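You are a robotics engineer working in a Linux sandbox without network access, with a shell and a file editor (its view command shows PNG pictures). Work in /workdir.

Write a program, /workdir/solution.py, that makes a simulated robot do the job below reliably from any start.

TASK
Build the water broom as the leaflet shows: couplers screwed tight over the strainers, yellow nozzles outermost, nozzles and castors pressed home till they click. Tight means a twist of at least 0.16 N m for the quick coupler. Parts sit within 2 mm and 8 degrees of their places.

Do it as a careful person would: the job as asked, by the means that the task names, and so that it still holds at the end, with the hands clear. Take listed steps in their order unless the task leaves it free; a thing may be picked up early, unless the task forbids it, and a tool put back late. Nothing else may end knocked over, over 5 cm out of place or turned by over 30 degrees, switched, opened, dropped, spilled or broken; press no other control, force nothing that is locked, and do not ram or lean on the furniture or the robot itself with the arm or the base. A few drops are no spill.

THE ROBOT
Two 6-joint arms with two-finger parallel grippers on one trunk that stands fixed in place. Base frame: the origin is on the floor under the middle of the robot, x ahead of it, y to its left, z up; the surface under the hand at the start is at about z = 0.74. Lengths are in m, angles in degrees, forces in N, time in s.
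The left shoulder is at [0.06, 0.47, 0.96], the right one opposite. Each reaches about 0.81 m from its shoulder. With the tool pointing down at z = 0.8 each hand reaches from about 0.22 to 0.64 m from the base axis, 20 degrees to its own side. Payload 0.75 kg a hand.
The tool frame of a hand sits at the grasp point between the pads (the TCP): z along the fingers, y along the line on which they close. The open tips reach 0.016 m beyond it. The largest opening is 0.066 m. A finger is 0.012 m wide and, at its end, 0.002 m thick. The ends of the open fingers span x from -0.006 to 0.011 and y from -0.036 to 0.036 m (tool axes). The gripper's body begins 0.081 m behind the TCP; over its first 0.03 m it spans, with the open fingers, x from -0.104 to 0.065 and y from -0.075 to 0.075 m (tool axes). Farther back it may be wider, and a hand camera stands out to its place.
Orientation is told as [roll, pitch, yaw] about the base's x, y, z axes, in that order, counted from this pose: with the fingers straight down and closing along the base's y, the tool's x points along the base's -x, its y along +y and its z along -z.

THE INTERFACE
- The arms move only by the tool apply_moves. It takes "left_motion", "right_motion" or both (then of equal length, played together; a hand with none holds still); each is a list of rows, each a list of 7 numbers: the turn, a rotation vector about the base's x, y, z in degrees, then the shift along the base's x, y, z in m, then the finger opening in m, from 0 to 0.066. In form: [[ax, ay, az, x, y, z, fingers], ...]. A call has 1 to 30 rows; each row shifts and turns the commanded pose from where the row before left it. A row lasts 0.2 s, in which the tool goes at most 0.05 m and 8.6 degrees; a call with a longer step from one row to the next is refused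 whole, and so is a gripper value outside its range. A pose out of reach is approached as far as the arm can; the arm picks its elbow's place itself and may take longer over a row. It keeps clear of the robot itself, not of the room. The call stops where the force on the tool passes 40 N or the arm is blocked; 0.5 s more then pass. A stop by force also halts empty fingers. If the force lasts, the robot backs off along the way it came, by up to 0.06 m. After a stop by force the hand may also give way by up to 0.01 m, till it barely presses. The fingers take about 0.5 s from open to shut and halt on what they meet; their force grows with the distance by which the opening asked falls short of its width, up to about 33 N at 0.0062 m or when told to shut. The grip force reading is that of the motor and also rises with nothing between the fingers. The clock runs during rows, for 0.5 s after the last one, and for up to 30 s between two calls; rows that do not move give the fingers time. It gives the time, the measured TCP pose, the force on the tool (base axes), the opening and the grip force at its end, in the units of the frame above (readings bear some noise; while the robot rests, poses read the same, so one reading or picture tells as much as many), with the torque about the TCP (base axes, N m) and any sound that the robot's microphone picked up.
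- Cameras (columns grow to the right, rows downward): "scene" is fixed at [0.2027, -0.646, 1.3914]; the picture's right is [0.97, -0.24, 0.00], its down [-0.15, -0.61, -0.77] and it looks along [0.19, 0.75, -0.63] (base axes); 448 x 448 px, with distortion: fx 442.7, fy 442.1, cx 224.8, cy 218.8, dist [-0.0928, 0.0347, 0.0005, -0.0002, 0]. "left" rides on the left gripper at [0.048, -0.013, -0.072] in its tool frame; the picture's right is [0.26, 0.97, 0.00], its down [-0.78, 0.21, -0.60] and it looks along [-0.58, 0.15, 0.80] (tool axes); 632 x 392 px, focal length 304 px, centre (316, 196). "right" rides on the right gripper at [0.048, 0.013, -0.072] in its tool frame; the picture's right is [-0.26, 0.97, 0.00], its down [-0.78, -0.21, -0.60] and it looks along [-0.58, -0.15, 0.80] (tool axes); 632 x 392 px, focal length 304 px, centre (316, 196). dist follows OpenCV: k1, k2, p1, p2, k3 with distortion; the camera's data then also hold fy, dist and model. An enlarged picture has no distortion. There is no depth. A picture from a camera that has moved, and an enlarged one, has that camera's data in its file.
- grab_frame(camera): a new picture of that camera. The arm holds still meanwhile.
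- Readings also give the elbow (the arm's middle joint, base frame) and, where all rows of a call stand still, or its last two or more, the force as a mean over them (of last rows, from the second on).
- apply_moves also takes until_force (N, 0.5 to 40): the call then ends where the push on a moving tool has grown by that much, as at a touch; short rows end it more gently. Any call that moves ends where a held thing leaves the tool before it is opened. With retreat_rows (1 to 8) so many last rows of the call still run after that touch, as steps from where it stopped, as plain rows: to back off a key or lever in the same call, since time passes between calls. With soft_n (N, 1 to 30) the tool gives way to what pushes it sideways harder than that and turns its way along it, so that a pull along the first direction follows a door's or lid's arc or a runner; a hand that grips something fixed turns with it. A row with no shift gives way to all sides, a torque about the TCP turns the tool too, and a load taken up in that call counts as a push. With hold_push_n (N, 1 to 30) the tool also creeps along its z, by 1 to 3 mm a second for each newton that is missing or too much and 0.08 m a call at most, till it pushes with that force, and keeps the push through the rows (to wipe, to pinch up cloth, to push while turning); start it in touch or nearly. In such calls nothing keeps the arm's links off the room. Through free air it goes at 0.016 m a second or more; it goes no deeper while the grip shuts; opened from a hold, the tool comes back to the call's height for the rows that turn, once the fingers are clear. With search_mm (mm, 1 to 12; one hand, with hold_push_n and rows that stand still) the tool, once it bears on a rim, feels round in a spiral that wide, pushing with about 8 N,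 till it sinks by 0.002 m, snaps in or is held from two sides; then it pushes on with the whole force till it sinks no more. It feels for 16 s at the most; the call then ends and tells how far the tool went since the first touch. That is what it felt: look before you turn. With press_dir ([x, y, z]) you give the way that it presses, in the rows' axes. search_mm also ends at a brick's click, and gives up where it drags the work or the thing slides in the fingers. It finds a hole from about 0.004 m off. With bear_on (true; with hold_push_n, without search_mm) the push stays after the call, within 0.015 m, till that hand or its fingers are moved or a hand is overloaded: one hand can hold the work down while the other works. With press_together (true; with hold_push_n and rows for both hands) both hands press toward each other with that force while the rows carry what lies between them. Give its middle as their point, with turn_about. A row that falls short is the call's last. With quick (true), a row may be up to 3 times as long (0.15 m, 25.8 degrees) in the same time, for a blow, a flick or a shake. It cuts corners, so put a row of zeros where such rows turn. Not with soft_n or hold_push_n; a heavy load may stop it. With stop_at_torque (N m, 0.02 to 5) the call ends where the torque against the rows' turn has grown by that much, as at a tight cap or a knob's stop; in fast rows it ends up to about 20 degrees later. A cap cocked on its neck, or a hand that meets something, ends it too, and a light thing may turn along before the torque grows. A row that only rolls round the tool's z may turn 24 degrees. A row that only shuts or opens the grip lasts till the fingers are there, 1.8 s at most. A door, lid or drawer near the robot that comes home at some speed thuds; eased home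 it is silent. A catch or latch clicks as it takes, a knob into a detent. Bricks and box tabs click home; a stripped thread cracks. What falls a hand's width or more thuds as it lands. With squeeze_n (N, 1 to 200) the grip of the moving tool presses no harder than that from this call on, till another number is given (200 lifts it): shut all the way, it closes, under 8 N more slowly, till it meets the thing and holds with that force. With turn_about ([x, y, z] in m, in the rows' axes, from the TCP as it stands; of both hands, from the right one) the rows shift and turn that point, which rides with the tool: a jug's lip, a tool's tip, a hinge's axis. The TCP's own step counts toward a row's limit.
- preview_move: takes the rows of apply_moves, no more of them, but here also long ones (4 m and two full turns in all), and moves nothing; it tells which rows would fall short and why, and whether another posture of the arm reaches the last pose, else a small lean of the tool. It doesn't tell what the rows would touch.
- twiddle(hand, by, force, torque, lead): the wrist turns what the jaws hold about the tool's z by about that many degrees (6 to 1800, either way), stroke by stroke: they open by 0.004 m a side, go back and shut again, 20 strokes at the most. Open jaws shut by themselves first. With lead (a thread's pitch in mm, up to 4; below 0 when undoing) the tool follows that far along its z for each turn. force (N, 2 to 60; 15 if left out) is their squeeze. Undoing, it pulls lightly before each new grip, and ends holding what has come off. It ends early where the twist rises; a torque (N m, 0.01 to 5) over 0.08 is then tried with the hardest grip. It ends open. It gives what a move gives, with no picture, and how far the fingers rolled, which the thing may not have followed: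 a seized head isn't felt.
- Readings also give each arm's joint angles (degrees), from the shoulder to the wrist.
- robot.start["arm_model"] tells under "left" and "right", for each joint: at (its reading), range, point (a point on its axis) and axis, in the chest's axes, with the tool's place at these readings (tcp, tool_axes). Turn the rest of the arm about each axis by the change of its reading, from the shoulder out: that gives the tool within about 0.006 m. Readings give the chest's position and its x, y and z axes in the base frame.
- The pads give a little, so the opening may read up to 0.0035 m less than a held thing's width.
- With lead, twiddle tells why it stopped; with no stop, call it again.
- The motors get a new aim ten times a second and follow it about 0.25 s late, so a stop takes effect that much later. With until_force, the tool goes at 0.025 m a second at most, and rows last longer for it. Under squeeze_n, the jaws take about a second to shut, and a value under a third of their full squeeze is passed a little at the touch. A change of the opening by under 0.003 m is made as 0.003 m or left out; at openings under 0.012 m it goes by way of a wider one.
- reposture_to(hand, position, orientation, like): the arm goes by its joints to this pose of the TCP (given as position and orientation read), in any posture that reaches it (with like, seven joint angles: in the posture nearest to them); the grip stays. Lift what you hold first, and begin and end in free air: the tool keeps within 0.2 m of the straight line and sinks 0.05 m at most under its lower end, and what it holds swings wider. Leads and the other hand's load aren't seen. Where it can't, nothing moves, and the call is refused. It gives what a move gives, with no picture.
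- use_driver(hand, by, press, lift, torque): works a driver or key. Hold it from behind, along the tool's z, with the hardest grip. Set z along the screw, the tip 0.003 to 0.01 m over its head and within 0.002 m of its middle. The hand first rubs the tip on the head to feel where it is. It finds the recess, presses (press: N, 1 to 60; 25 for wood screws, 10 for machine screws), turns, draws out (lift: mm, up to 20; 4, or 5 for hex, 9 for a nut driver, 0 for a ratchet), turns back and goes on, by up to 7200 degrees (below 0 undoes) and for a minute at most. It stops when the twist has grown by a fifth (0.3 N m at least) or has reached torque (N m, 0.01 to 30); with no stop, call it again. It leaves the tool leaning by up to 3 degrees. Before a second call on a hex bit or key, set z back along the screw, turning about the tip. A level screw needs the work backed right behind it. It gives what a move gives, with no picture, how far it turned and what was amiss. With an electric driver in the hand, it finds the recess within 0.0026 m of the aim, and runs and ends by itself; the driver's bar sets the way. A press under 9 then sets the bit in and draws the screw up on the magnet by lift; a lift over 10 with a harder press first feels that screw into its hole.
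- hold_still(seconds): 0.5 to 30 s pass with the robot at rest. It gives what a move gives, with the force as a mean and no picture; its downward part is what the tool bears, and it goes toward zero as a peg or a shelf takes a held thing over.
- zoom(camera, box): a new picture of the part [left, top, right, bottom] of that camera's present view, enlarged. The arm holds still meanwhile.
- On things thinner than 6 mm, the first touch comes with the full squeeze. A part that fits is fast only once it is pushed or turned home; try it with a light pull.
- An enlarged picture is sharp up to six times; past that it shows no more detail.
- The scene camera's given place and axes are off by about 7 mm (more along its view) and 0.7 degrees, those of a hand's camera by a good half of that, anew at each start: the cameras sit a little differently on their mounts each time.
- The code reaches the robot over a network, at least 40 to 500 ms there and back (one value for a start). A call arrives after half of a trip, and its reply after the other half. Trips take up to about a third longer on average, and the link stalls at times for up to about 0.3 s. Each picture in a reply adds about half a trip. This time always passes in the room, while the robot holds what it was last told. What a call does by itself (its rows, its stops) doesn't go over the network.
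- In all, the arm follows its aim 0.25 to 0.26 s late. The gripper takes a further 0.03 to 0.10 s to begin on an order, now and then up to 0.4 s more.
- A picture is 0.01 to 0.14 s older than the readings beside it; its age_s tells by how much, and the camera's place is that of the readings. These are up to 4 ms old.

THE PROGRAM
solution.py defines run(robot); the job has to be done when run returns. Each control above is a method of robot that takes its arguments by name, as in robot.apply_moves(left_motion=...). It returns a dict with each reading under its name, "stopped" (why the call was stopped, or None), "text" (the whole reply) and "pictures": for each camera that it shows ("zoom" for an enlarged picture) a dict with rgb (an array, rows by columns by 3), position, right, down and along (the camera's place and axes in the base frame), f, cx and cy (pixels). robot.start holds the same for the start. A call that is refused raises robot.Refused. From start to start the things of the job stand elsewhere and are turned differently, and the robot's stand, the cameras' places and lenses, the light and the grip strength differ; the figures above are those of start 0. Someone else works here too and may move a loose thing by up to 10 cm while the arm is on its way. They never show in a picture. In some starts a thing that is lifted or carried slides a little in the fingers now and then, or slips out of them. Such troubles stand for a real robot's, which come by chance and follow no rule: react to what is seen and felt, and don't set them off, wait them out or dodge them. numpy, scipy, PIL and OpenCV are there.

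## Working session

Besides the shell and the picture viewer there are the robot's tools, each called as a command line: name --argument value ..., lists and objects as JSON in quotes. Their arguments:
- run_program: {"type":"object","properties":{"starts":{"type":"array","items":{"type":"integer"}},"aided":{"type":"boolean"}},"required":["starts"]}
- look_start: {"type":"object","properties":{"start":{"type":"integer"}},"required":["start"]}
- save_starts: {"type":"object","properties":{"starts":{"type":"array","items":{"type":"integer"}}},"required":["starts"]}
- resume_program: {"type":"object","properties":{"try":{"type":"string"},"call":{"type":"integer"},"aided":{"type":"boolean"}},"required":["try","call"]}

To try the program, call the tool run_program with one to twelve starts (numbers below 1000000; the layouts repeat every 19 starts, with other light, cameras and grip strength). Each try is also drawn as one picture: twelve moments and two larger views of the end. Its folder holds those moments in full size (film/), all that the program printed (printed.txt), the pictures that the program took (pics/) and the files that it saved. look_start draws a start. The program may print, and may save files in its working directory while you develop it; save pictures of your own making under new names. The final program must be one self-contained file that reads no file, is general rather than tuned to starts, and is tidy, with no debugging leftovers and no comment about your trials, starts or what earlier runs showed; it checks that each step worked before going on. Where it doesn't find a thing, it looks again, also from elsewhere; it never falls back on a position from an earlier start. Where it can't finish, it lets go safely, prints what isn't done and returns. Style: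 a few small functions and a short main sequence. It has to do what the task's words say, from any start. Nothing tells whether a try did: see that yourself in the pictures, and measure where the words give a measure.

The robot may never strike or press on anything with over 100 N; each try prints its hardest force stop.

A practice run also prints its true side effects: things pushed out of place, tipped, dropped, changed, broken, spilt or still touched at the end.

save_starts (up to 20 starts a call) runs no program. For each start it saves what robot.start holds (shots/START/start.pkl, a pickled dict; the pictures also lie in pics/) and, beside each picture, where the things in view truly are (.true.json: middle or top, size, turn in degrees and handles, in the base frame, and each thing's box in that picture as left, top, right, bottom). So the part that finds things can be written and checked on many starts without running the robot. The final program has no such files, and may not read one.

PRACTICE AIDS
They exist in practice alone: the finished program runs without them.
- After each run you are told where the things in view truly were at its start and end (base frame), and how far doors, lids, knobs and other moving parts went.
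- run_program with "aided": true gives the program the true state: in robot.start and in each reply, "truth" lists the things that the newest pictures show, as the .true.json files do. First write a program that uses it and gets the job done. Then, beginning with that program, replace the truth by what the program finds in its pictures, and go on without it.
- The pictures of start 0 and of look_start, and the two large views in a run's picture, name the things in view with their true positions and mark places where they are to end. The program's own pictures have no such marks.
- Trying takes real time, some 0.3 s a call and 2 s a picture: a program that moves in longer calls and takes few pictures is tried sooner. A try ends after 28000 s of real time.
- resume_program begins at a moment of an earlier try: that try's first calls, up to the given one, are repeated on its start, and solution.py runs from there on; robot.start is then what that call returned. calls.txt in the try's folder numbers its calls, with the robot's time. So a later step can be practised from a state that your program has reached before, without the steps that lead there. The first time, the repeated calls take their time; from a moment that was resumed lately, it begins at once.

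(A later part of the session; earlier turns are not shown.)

```bash
cd /workdir && wc -l geo.py models.py see.py arm.py scene.py plan.py task.py work.py rec.py main.py && cat work.py
```

```text
  286 geo.py
  115 models.py
   85 see.py
  246 arm.py
  238 scene.py
  289 plan.py
  133 task.py
  344 work.py
   43 rec.py
   36 main.py
 1815 total
from task import *


# ---------------------------------------------------------------- handling the parts

FAIR = 0.72
PITCH, TURNS, TIGHT = 1.41 * MM, 3.15, 0.28
Visit = collections.namedtuple("Visit", "arm seat tool clicks")


def tolerance(turning, shifting, rising=None):
    return np.r_[np.array([1, 1, 3]) * turning * DEG, np.array([shifting, shifting, rising or shifting]) * MM]


def offset(T, seat):
    """How far beside and above seat a part at T is, and how much it leans against it."""
    return np.linalg.norm((T - seat)[:2, 3]), T[2, 3] - seat[2, 3], angle(T[:3, 2], seat[:3, 2])


def present_grasp(arm):
    return Grasp(9, arm, arm.held.hold, 0, inv(arm.grip), 0)


def back_off(arm, opening):
    arm.follow([opening] + arm.line(arm.tool @ pose(-UP * BACK_OFF), 0.01), rest=True, onward=True)


def shut(arm, girth):
    arm.follow([2 * girth + 4 * MM, 2 * girth - MM, 0.0], onward=True)
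    say('  width', round(arm.width * 1e3, 1), 'want', round(2e3 * girth, 1))
    return -6.5 * MM < arm.width - 2 * girth < 1.2 * MM


def push_home(arm, kind, seat):
    """Takes a fresh grip, so that the part stands straight, and presses harder and harder till there is a click."""
    clicks, start = arm.clicks, arm.tool
    if not shut(arm, kind.holds[0].girth):
        return
    for force in range(2, kind.push + 1, 2):
        played = arm.bear(seat[:3, 3], force)
        aside, above, _ = offset(arm.tool, start)
        say('  push', force, np.array(arm.reply[arm.hand + '_force']), gap(arm.tool, start) * U6, arm.reply.get('heard'))
        if not played or arm.clicks > clicks or aside > 4 * MM or above < kind.home - kind.rest - 4 * MM:
            break
    arm.bear(seat[:3, 3], 0, 1)


class Job(Survey):
    visit = None

    def look_at(self, arm, part, *others):
        """The evidence for a part near its last known pose or one of the others, and its pose."""
        kind, view = part.kind, View(arm, self.parts)
        pic = arm.enlarged(view.pic, part.centre, 0.6 * kind.height + 0.012)
        rolls = kind.rolls if kind is COUPLER else [0]
        poses = [T @ pose(R=turn(UP * a)) for T in (part.T, *others) for a in rolls]
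        score, T = view.locate(pic, part, poses, spread(4, 4), np.inf)
        say('  look', kind.name, round(float(score), 2), gap(T, part.T) * U6, 'at', T[:3, 3] * 1e3, T[:3, 2] * 10, 'bench', view.sure, round(float(view.share), 2), view.count, view.moved[0], view.moved[1] * U6)
        if score < LIKELY and not part.seated:
            anew, _, pose_ = recognise(pic, arm.camera, [kind], support(part.centre), arm.table, view.free(pic), view.screens())
            say('  anew', round(float(anew), 2), pose_ is not None and gap(pose_, part.T) * U6)
            if anew > score + 0.05:
                return anew, pose_
        return score, T

    def inspect(self, arm, point=None):
        """Sees where the camera is and how the held part lies in the fingers. Gives the evidence for that."""
        part, kind = arm.held, arm.held.kind
        self.check_hold(arm)
        view = View(arm, self.parts)
        middle, radius = apply(arm.tool @ arm.grip, UP * kind.height / 2), 0.5 * kind.height + 0.008
        if point is not None:
            middle, radius = (middle + point) / 2, radius + np.linalg.norm(middle - point) / 2
        pic = arm.enlarged(view.pic, middle, radius)
        slides = [shifted(about(UP * 0.008, EY * a * DEG), np.array([x, 0, z]) * MM)
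                  for a, x, z in itertools.product((0, -20, 20), (0, -6, 6), (0, -6, 6))]
        freedom = np.kron(np.eye(2), inv(arm.mount)[:3, :3]) * np.r_[np.array([1.5, 6, 1.5]) * DEG, 3 * MM, 0.7 * MM, 3 * MM]
        score, T = view.locate(pic, part, [arm.tool @ slide @ arm.grip for slide in slides], freedom, FAIR)
        say('  inhand', round(float(score), 2), gap(inv(arm.tool) @ T, arm.grip) * U6, 'w', round(arm.width * 1e3, 1), 'bench', view.sure, round(float(view.share), 2), view.count, view.moved[0], view.moved[1] * U6)
        if score > POSSIBLE:
            arm.grip = inv(arm.tool) @ T
        if point is not None:
            view.refine(pic)
        return score

    def pick(self, move, least):
        """Takes a part, once it is seen from close by with the evidence least."""
        part, grasp = move.part, move.grasp
        arm, hold, kind, planned = grasp.arm, grasp.hold, part.kind, part.T
        part.failed.append(planned @ grasp.G)
        self.go(arm, planned @ grasp.G @ pose(-UP * BACK_OFF), grasp.opening)
        score, part.T = self.look_at(arm, part)
        if score < least:
            part.T = planned
            self.forget(part)
            raise Mishap(f"the {kind.name} is no longer where it was")
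        goal = (part.T if kind is CASTOR else frame(part.T[:3, 3], part.T[:3, 2], planned[:3, 0])) @ grasp.G
        part.score, change = max(score, part.score), gap(goal, planned @ grasp.G)
        if np.linalg.norm(change[:3]) > 15 * DEG or np.linalg.norm(change[3:]) > 0.008:
            part.failed.pop()
            raise Mishap(f"the {kind.name} lies otherwise than it was seen")
        arm.follow(arm.line(goal, 0.008), rest=True)
        arm.settle(goal, tolerance(3, 1.2), 3)
        say('  settled', gap(goal, arm.tool) * U6, np.array(arm.reply[arm.hand + '_force']))
        if np.linalg.norm(gap(goal, arm.tool)[3:]) > 4 * MM or not shut(arm, hold.girth):
            back_off(arm, grasp.opening)
            raise Mishap(f"the fingers did not get hold of the {kind.name}")
        arm.held, arm.grip, part.hold = part, inv(arm.tool) @ part.T, hold
        arm.grip[1, 3] -= apply(arm.grip, (hold.trail, 0, hold.height))[1]
        arm.follow(arm.line(shifted(arm.tool, UP * 0.03), 0.01))
        if self.inspect(arm) < POSSIBLE:
            raise Mishap(f"the {kind.name} lies badly in the fingers")
        part.failed.clear()

    def let_go(self, arm, press=False):
        part = arm.held
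        part.T, arm.held = arm.tool @ arm.grip, None
        if press:
            push_home(arm, part.kind, part.T)
        back_off(arm, 2 * part.hold.girth + 9 * MM)

    def put_down(self, arm, planner):
        """Leaves the held part at a free place from which it can be taken well."""
        part = arm.held
        worth, _, T = planner.rest(part, [present_grasp(arm)])
        if T is None:
            raise Stuck(f"there is no place to put the {part.kind.name} down")
        say('put down', part.kind.name, T[:3, 3] * 1e3, T[:3, 2], round(worth, 2))
        self.go(arm, shifted(T, UP * 0.02) @ inv(arm.grip))
        self.inspect(arm)
        arm.settle(shifted(T, UP * 0.006) @ inv(arm.grip), tolerance(2, 2), 2)
        arm.follow(arm.line(shifted(T, -UP * 0.002) @ inv(arm.grip), 0.003), rest=True)
        say('  down', gap(arm.tool @ arm.grip, T) * U6, np.array(arm.reply[arm.hand + '_force']))
        self.let_go(arm)
        part.moves += 1

    def insert(self, arm, planner):
        """Sets the held part into or over what takes it."""
        kind, obstacles = arm.held.kind, planner.round_seat(planner.others(arm.held))
        worth, seat = setting(present_grasp(arm), seatings(kind, planner.y, 5), obstacles)
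        if worth < -3.5:
            raise Mishap(f"the {kind.name} cannot be fitted as it lies in the fingers")
        mouth = shifted(seat, UP * (kind.mouth - kind.home))
        self.go(arm, shifted(mouth, UP * 0.02) @ inv(arm.grip))
        self.visit = Visit(arm, seat, seat @ inv(arm.grip), arm.clicks)
        for _ in range(6):
            if self.inspect(arm, mouth[:3, 3] - UP * 0.004) < POSSIBLE:
                break
            aside, above, lean = offset(arm.tool @ arm.grip, mouth)
            say('  foot', ((arm.tool @ arm.grip) - mouth)[:3, 3] * 1e3, 'lean', round(lean / DEG, 1), np.array(arm.reply[arm.hand + '_force']))
            if aside < 8 * MM and above < 0.7 * (kind.rest - kind.mouth):
                return
            if aside > 3 * MM or above > -2 * MM:
                if above < 1.5 * MM:
                    arm.follow(arm.line(shifted(arm.tool, UP * (5 * MM - above)), 0.005))
                above = 3 * MM
            goal = shifted(mouth, UP * above) @ inv(arm.grip)
            arm.settle(goal, tolerance(1.5, 1, 1.5), 4)
            say('  aligned', gap(goal, arm.tool) * U6)
            if aside < 9 * MM and lean < 8 * DEG:
                arm.seek()
        raise Mishap(f"the {kind.name} did not go onto its seat")

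    def occupant(self, kind, higher=0.0):
        """The part that sits on the seat last visited, if a look shows one or it was heard to click."""
        arm, seat, tool, clicks = self.visit
        rest, girth = shifted(seat, UP * (kind.rest - kind.home)), kind.holds[0].girth
        hover = shifted(tool, UP * (kind.rest - kind.home + higher)) @ pose(-UP * BACK_OFF)
        if np.linalg.norm((arm.tool - hover)[:3, 3]) > 0.015 or arm.width < 2 * girth:
            self.go(arm, hover, 2 * girth + 9 * MM)
        if not any(p.kind is kind and p.distance(seat[:3, 3]) < 0.015 for p in self.parts):
            self.parts.append(Part(kind, rest))
        part = min((p for p in self.parts if p.kind is kind), key=lambda p: p.distance(seat[:3, 3]))
        part.seated = False
        part.score, part.T = self.look_at(arm, part, rest, seat)
        if part.score < FAIR and kind.push and arm.clicks > clicks:
            part.score, part.T = 1.0, seat
        aside, above, lean = offset(part.T, rest)
        if part.score < POSSIBLE:
            self.forget(part, seat[:3, 3])
        elif aside < 8 * MM and above < 4.5 * MM and lean < 20 * DEG:
            part.score, part.seated = 1.0, True
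            return part

    def click(self, part):
        """Makes sure that a part on its seat has clicked home, and presses it again if it has not."""
        (arm, seat, tool, clicks), kind = self.visit, part.kind
        above = offset(part.T, seat)[1]
        if not (above < 3.5 * MM if arm.clicks > clicks else above < kind.rest - kind.home - 4 * MM):
            goal = shifted(tool, UP * max(above, 0))
            arm.follow(arm.line(goal, 0.008), rest=True)
            if arm.settle(goal, tolerance(3, 1.5)):
                push_home(arm, kind, seat)
            back_off(arm, 2 * kind.holds[0].girth + 9 * MM)
            raise Mishap(f"the {kind.name} had not clicked home")

    def sweeps(self, part, height, depth, ease):
        obstacles = Obstacles([p for p in self.parts if p.distance(part.centre) > 0.01])
        return list(sweeps(self.arms, np.r_[part.T[:2, 3], height], depth, ease, obstacles))

    def see_coupler(self, arm, part):
        score, T = self.look_at(arm, part)
        if score < POSSIBLE or offset(T, part.T)[0] > 6 * MM:
            raise Mishap("the coupler is not seen on its port")
        part.T = T

    def enter(self, sweep, part, azimuth):
        """Brings the open fingers round a coupler."""
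        arm = sweep.arm
        self.go(arm, sweep.at(sweep.door) @ pose(-UP * BACK_OFF), TURNING_OPENING)
        self.see_coupler(arm, part)
        sweep.point = np.r_[part.T[:2, 3], sweep.point[2]]
        arm.follow(arm.line(sweep.at(sweep.door), 0.008) + sweep.path(sweep.door, azimuth), rest=True)

    def leave(self, sweep, azimuth):
        arm, door = sweep.arm, sweep.at(sweep.door)
        arm.follow([TURNING_OPENING] + sweep.path(azimuth, sweep.door) + arm.line(door @ pose(-UP * BACK_OFF), 0.01, door),
                   rest=True, onward=True)

    def spin(self, part, turns):
        """Turns a coupler clockwise by its sleeve, stroke by stroke; at the thread's end the fingers slip.
        One that is cocked is first turned back, which sets it straight."""
        sweep = max(self.sweeps(part, min(part.T[2, 3], COUPLER.rest) + 0.0245, DEPTHS[0], 4.5), default=None,
                    key=lambda s: min(s.hi - s.lo, 130) - abs(s.tilt - 42) + 15 * (not s.arm.parked))
        if sweep is None or sweep.hi - sweep.lo < 20:
            raise Stuck("there is no room to turn the coupler")
        arm, span = sweep.arm, min(sweep.hi - sweep.lo, 120)
        start = (sweep.hi + sweep.lo + span) / 2
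        say('spin', arm.hand, 'tilt', sweep.tilt, sweep.lo, sweep.hi, 'door', sweep.door, 'turns', round(turns, 2))
        cocked = angle(part.T[:3, 2], UP) > 6 * DEG
        self.enter(sweep, part, start - span * cocked)
        if cocked:
            arm.follow([0.0] + sweep.path(start - span, start) + [TURNING_OPENING], rest=True, onward=True)
        for stroke in range(int(np.ceil(turns * 360 / (span - 2)))):
            if stroke:
                arm.follow([TURNING_OPENING] + sweep.path(start - span, start), rest=True, onward=True)
            arm.settle(sweep.at(start), tolerance(2, 1.5), 2)
            arm.follow([0.0] + sweep.path(start, start - span, 1.5 * MM), onward=True)
            say('  stroke', stroke, 'w', round(arm.width * 1e3, 1), 'twist', round(arm.twist(sweep.point), 2), np.array(arm.reply[arm.hand + '_force']), np.array(arm.reply[arm.hand + '_torque']) * 100, gap(arm.tool, sweep.at(start - span)) * U6)
        self.leave(sweep, start - span)
        self.see_coupler(arm, part)

    def tighten(self, part):
        """Takes a coupler by two flats of its hexagon and turns it on. Tells whether it took the full twist."""
        flats = np.arctan2(part.T[1, 0], part.T[0, 0]) / DEG + np.arange(-270, 271, 60)
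        options = [(late / 16 + abs(s.tilt - 48) / 15 + abs(a - s.door) / 100 + 0.7 * s.arm.parked
                    - min(s.arm.ease(s.at(a - late - 6)), 10) / 5, s, a - late)
                   for s in self.sweeps(part, 0.0435, DEPTHS[1], 2) for a in flats for late in (0, 6, 12, 18, 24)
                   if s.lo + 10 <= a - late <= s.hi]
        if not options:
            raise Stuck("there is no room to tighten the coupler")
        _, sweep, start = min(options, key=lambda o: o[0])
        arm = sweep.arm
        say('tighten', arm.hand, 'tilt', sweep.tilt, sweep.lo, sweep.hi, 'door', sweep.door, 'start', round(start), 'flat', round(flats[5]))
        self.enter(sweep, part, start)
        arm.follow(sweep.path(start, start - 7), onward=True)
        friction = arm.twist(sweep.point)
        arm.follow(sweep.path(start - 7, start), rest=True)
        arm.settle(sweep.at(start), tolerance(1.5, 1.2), 3)
        arm.follow([0.0], onward=True)
        say('  hex', 'friction', round(friction, 2), 'w', round(arm.width * 1e3, 1), 'twist', round(arm.twist(sweep.point), 2))
        for azimuth in start - 1.25 * np.arange(1, 14):
            arm.follow(sweep.path(azimuth + 1.25, azimuth), onward=True)
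            twist = arm.twist(sweep.point) - friction
            say('  hex', round(azimuth), 'w', round(arm.width * 1e3, 1), 'twist', round(twist, 2), np.array(arm.reply[arm.hand + '_force']), gap(arm.tool, sweep.at(azimuth)) * U6)
            if twist > TIGHT:
                break
        self.leave(sweep, azimuth)
        return twist > TIGHT

    def screw(self, part):
        turns = TURNS
        for _ in range(6):
            try:
                self.spin(part, turns)
                left = (part.T[2, 3] - COUPLER.home) / PITCH
                if left < 0.8 and self.tighten(part):
                    return
                turns = np.clip(left + 0.3, 0.6, TURNS)
            except Mishap as mishap:
                say('MISHAP', mishap)
                report(f"{mishap}; trying again")
        raise Stuck("the coupler could not be screwed tight")

    def bring(self, planner, least):
        """Makes one move toward the planner's seat, and tells whether that has brought a part there."""
        kind = planner.kind
        if self.hints or not any(p.kind is kind and not p.seated and p.score > LIKELY for p in self.parts):
            self.hunt([kind])
        move = planner.best()
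        if move is None or move.merit < -7.5:
            for part in [p for p in self.parts if not p.seated and (p.kind is kind or p.failed)]:
                self.forget(part)
            raise Mishap(f"no {kind.name} was found that can be taken")
        part, arm = move.part, move.grasp.arm
        say('move', part.kind.name, part.centre * 1e3, part.T[:3, 2], arm.hand, 'tilt', round(move.grasp.tilt / DEG), 'direct', move.direct, 'merit', round(move.merit, 2))
        self.pick(move, least)
        if move.direct:
            self.insert(arm, planner)
            self.let_go(arm, press=kind.push and arm.clicks == self.visit.clicks)
        return move.direct

    def attempt(self, kind, y, least):
        """Goes on with fitting a part of the kind at y, and tells whether it is fitted now."""
        planner = Planner(self.arms, self.parts, kind, y)
        for arm in self.arms:
            if arm.held:
                self.put_down(arm, planner)
        part = self.visit and self.occupant(kind, 0.025)
        if not part:
            self.visit = None
            if not self.bring(planner, least):
                return False
            part = self.occupant(kind)
        if not part:
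            raise Mishap(f"the {kind.name} does not sit on its seat")
        if kind.push:
            self.click(part)
        if kind is COUPLER:
            self.screw(part)
        part.T, self.visit = frame(self.visit.seat[:3, 3], UP, part.T[:3, 0]), None
        return True

    def mount(self, kind, y):
        for tries in range(14):
            try:
                if self.attempt(kind, y, max(FAIR - 0.025 * tries, POSSIBLE)):
                    return
            except Mishap as mishap:
                say('MISHAP', mishap)
                report(f"{mishap}; trying again")
        raise Stuck(f"a {kind.name} could not be fitted")

    def stand_clear(self):
        """Puts down what is held and takes both hands away."""
        for arm in self.arms:
            if arm.held:
                try:
                    self.put_down(arm, Planner(self.arms, self.parts, None, 0))
                except Stuck as why:
                    print(why)
        for arm in self.arms:
            if not arm.parked:
                self.park(arm)
```

```bash
cd /workdir && cat task.py main.py rec.py build.py mk.sh
```

```text
from plan import *


# ---------------------------------------------------------------- getting about and finding things

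class Stuck(Exception):
    """The job cannot go on."""


class Mishap(Stuck):
    """Something went wrong that another try may mend."""


LOOKOUTS = (-0.05, -0.22), (-0.22, -0.2), (-0.22, -0.05), (-0.22, 0.08), (-0.22, 0.25), (-0.05, 0.28), (-0.05, 0.12)


def overview(arm, point, distance=0.33):
    """A tool pose from which the camera sees a point of the table as steeply as the arm's reach allows."""
    for tilt in range(-20, 50, 5):
        R = tool_axes(arm.bearing(point), tilt * DEG)
        T = pose(point - R @ apply(arm.mount, unit(np.array([0.03, -0.27, 1])) * distance), R)
        if arm.ease(T) > 5:
            break
    return T


class Survey:
    """The two arms and what is known of the parts."""

    def __init__(self, robot):
        self.arms = [Arm(robot, "left"), Arm(robot, "right")]
        self.parts, self.hints, self.rounds = [], [], 0

    def ceiling(self):
        held = [arm.held for arm in self.arms]
        return 0.03 + max([PIN_TOP * MM] + [p.centre[2] + p.kind.height / 2 for p in self.parts if p not in held])

    def go(self, arm, T, opening=None):
        """Parks the other arm, and brings this one to T over everything."""
        for other in self.arms:
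            if other is not arm and not other.parked:
                self.park(other)
        arm.error = np.zeros(6)
        arm.follow(arm.travel(T, self.ceiling(), opening), rest=True)
        self.check_hold(arm)
        miss = gap(T, arm.tool)
        say('  go', arm.hand, T[:3, 3] * 1e3, 'miss', miss * U6, 'q', arm.q / DEG)
        if np.linalg.norm(miss[:3]) > 12 * DEG or np.linalg.norm(miss[3:]) > 0.035:
            raise Mishap(f"the {arm.hand} hand did not get to its place")

    def check_hold(self, arm):
        part = arm.held
        if part and arm.width < part.hold.girth:
            arm.held = None
            self.forget(part, arm.tool[:3, 3], part.centre)
            raise Mishap(f"the {part.kind.name} slipped out of the fingers")

    def park(self, arm):
        arm.follow(arm.travel(arm.root @ pose((0.23, 0, 0.09), DOWN), self.ceiling()))
        arm.parked = True

    def see_bench(self, arm, points, middle, reach):
        """Looks at the points in turn till the bench shows within reach of middle. Gives its pose from the camera."""
        for point in points:
            self.go(arm, overview(arm, np.array([*point, 0])))
            pic = arm.picture()
            before = arm.mount
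            arm.check_mount(pic)
            say('mount', arm.hand, arm.mount_share, gap(arm.mount, arm.told_mount) * U6, gap(arm.mount, before) * U6)
            camera, fingers = arm.camera, (fingers_shape(arm.width), inv(arm.mount), MM)
            free = ~outline(pic, fingers[0].corners, fingers[1], 4)
            poses = [pose((*middle, 0), turn(UP * a * DEG)) for a in range(-12, 13, 3)]
            shifts = grid((-reach[0], reach[0]), (-reach[1], reach[1]), 0.005)
            fits = [fit([pic], [(BENCH, PLACE)], inv(camera) @ T, spread(3, 6), [fingers], reaches=(6, 3, 3))
                    for T in likeliest(pic, camera, BENCH, poses, shifts, free, 4)]
            T, share, count, _ = max(fits, key=lambda f: (f[1] - 0.5) * f[2])
            say('bench', arm.hand, share, count, (camera @ T)[:3, 3] * 1e3)
            if share > 0.68 and count > 500:
                return T
        raise Stuck("the spray bar was not found")

    def find_bench(self):
        """Finds the bench, whose frame is used from then on, and lets each arm learn where it stands."""
        left, right = self.arms
        T = self.see_bench(left, [(0.5, 0.08), (0.47, 0.16), (0.45, 0)], (0.57, 0.07), (0.12, 0.2))
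        origin = (left.camera @ T)[:3, 3] * [1, 1, 0]
        for arm in self.arms:
            arm.root = shifted(arm.root, -origin)
        left.learn(inv(T) @ inv(left.mount))
        self.scan(left)
        T = self.see_bench(right, [(-0.05, -0.08), (-0.08, -0.16), (-0.1, 0)], (0, 0), (0.06, 0.06))
        right.learn(inv(T) @ inv(right.mount))
        self.scan(right)

    def scan(self, arm):
        """Adds the parts that the camera shows now and that are not well known yet."""
        view = View(arm, self.parts)
        for colour, point in view.spots():
            kinds = [kind for kind in KINDS if kind.colour == colour or (colour, kind) == ("brass", YELLOW)]
            size = kinds[0].height
            known = any(p.kind in kinds and p.score > LIKELY and p.distance(point) < 0.5 * size + 0.002 for p in self.parts)
            if not known and view.shows(point + UP * 0.012, 0.6 * size):
                score, kind, T = view.identify(kinds, point)
                say('  spot', colour, point * 1e3, round(float(score), 2), kind and (kind.name, Part(kind, T).centre * 1e3, T[:3, 2] * 10))
                if score > POSSIBLE:
                    self.note(Part(kind, T, score).ground(arm.camera[:3, 3]))

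    def note(self, part):
        """Keeps a sighting unless there is a better one of the same thing, and drops needless doubtful ones."""
        rivals = [p for p in self.parts if p.distance(part.centre) < (0.022 if p.kind is part.kind is CASTOR else 0.012)]
        if all(not p.seated and p.score < part.score for p in rivals):
            self.parts[:] = [p for p in self.parts if p not in rivals] + [part]
        self.parts[:] = [p for p in self.parts if p.score > LIKELY or self.known(p.kind) < KINDS[p.kind]]

    def known(self, kind):
        return sum(p.kind is kind and p.score > LIKELY for p in self.parts)

    def forget(self, part, *places):
        """Drops a part that is no longer where it was, and notes where to look for it first."""
        self.parts.remove(part)
        self.hints = [place[:2] for place in places or [part.centre]] + self.hints

    def hunt(self, kinds):
        """Looks over the bench till all parts of the kinds are known, each time from other places."""
        offset = heading(2.4 * self.rounds)[:2] * 0.05 * (self.rounds > 0)
        points, self.hints = self.hints + [offset + point for point in LOOKOUTS], []
        for point in points:
            if all(self.known(kind) >= KINDS[kind] for kind in kinds):
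                break
            arm = min(self.arms, key=lambda a: np.linalg.norm(a.root[:2, 3] - point))
            self.go(arm, overview(arm, np.array([*point, 0]), 0.33 - 0.04 * (self.rounds % 2)), WIDE)
            self.scan(arm)
        self.rounds += 1
def steps(job):
    """The leaflet's steps in order, each a kind of part and its place along the bar. The ports nearest to the
    robot's middle come first, so that a hand can come in from the free side."""
    middle = np.mean([arm.root[1, 3] for arm in job.arms])
    ports = sorted(PORTS, key=lambda y: abs(y * MM - middle))
    return ([(STRAINER, y) for y in ports] + [(COUPLER, y) for y in ports]
            + [(YELLOW if y in (PORTS[0], PORTS[-1]) else GREEN, y) for y in ports]
            + [(SPACER, y) for y in PINS] + [(CASTOR, y) for y in PINS])


def run(robot):
    job = begin(robot, RESUME)
    to_do = steps(job)
    try:
        if not RESUME:
            job.find_bench()
            for _ in range(2):
                job.hunt(KINDS)
            job.to_do = steps(job)
        to_do = job.to_do
        while to_do:
            checkpoint(job, 16 - len(to_do))
            job.mount(*to_do[0])
            to_do.pop(0)
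    except (Stuck, robot.Refused) as why:
        say('STUCK', why)
        print(f"Stopped: {why}. Not done:", len(to_do))
    except Exception:
        import traceback
        say('Traceback', traceback.format_exc())
        print('CRASH')
    job.stand_clear()
    say('END', len(to_do), REC.time, 'cpu', time.process_time())


RESUME = None
import pickle, time, os
np.set_printoptions(linewidth=200, suppress=True, precision=1)
U6 = np.array([1 / DEG] * 3 + [1e3] * 3)
class Rec:
    def __init__(s, robot):
        s.r = robot; s.start = robot.start; s.Refused = robot.Refused; s.f = open('log.pk', 'wb'); s.n = 0; s.truth = None
        s.note('start', {}, robot.start)
    def note(s, n, k, r, dt=0):
        r = dict(r); r['pictures'] = {c: dict(p, rgb=None, jpg=cv2.imencode('.jpg', p['rgb'], [cv2.IMWRITE_JPEG_QUALITY, 97])[1]) for c, p in r.get('pictures', {}).items()}
        r['n'] = s.n; r['arms'] = {a.hand: (a.tool, a.q, a.mount, a.width, a.held and a.held.kind.name, a.grip) for a in JOB.arms} if JOB else None
        s.truth = r.get('truth') or s.truth; s.time = r.get('time') or getattr(s, 'time', 0)
        pickle.dump((n, k, r, dt), s.f); s.f.flush()
    def __getattr__(s, n):
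        f = getattr(s.r, n)
        def g(**k):
            t = time.time(); r = f(**k); s.n += 1; s.note(n, k, r, time.time() - t)
            for line in r.get('text', '').split('\n'):
                if n not in ('grab_frame', 'zoom') and not line.startswith(('time', 'left_', 'right_', 'chest', 'left joints', 'right joints')) and line.strip(): say('   TEXT', line[:110])
            return r
        return g
JOB = None
def say(*a):
    print(f'[{REC.n} {REC.time:.0f}]', *a, file=LOG, flush=True)
def checkpoint(job, label):
    say('checkpoint', label)
    arms = [{k: (job.parts.index(v) if k == 'held' and v is not None else v) for k, v in vars(a).items() if k not in ('robot', 'reply')} for a in job.arms]
    pickle.dump(dict(n=REC.n, arms=arms, parts=[dict(vars(p), kind=p.kind.name, hold=p.kind.holds.index(p.hold)) for p in job.parts],
                     rest={k: [(a.name, b) for a, b in v] if k == 'to_do' else v for k, v in vars(job).items() if k not in ('arms', 'parts', 'robot')}), open(f'ck_{label}.pkl', 'wb'))
def restore(robot, run, label):
    S = pickle.load(open(f'/workdir/runs/{run}/ck_{label}.pkl', 'rb')); job = Job.__new__(Job); REC.n = S['n']
    job.parts = []; job.arms = []; vars(job).update(S['rest']); job.robot = robot
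    job.to_do = [([k for k in KINDS if k.name == a][0], b) for a, b in job.to_do]
    for d in S['parts']:
        p = Part([k for k in KINDS if k.name == d['kind']][0], d['T']); vars(p).update({k: v for k, v in d.items() if k != 'kind'}); p.hold = p.kind.holds[d.get('hold', 0)]; job.parts.append(p)
    for d in S['arms']:
        a = Arm.__new__(Arm); vars(a).update(d); a.robot = robot; a.reply = robot.start; a.held = None if d['held'] is None else job.parts[d['held']]; job.arms.append(a)
    return job
def begin(robot, resume=None):
    global REC, LOG, JOB
    LOG = open('say.txt', 'w'); REC = Rec(robot)
    JOB = restore(REC, *resume) if resume else Job(REC)
    return JOB
def report(*a): pass
import sys,re
out=[]
for f in sys.argv[1:]:
    s=open(f).read()
    s=re.sub(r'(?m)^from (geo|models|arm|see|scene|plan|task|work|rec) import \*\n','',s)
    out.append(s.strip('\n')+'\n')
open('solution.py','w').write('\n\n'.join(out))
#!/bin/bash
cd /workdir && python3 build.py geo.py models.py see.py arm.py scene.py plan.py task.py work.py rec.py "$@" && python3 -c "import ast;ast.parse(open('solution.py').read())"
```

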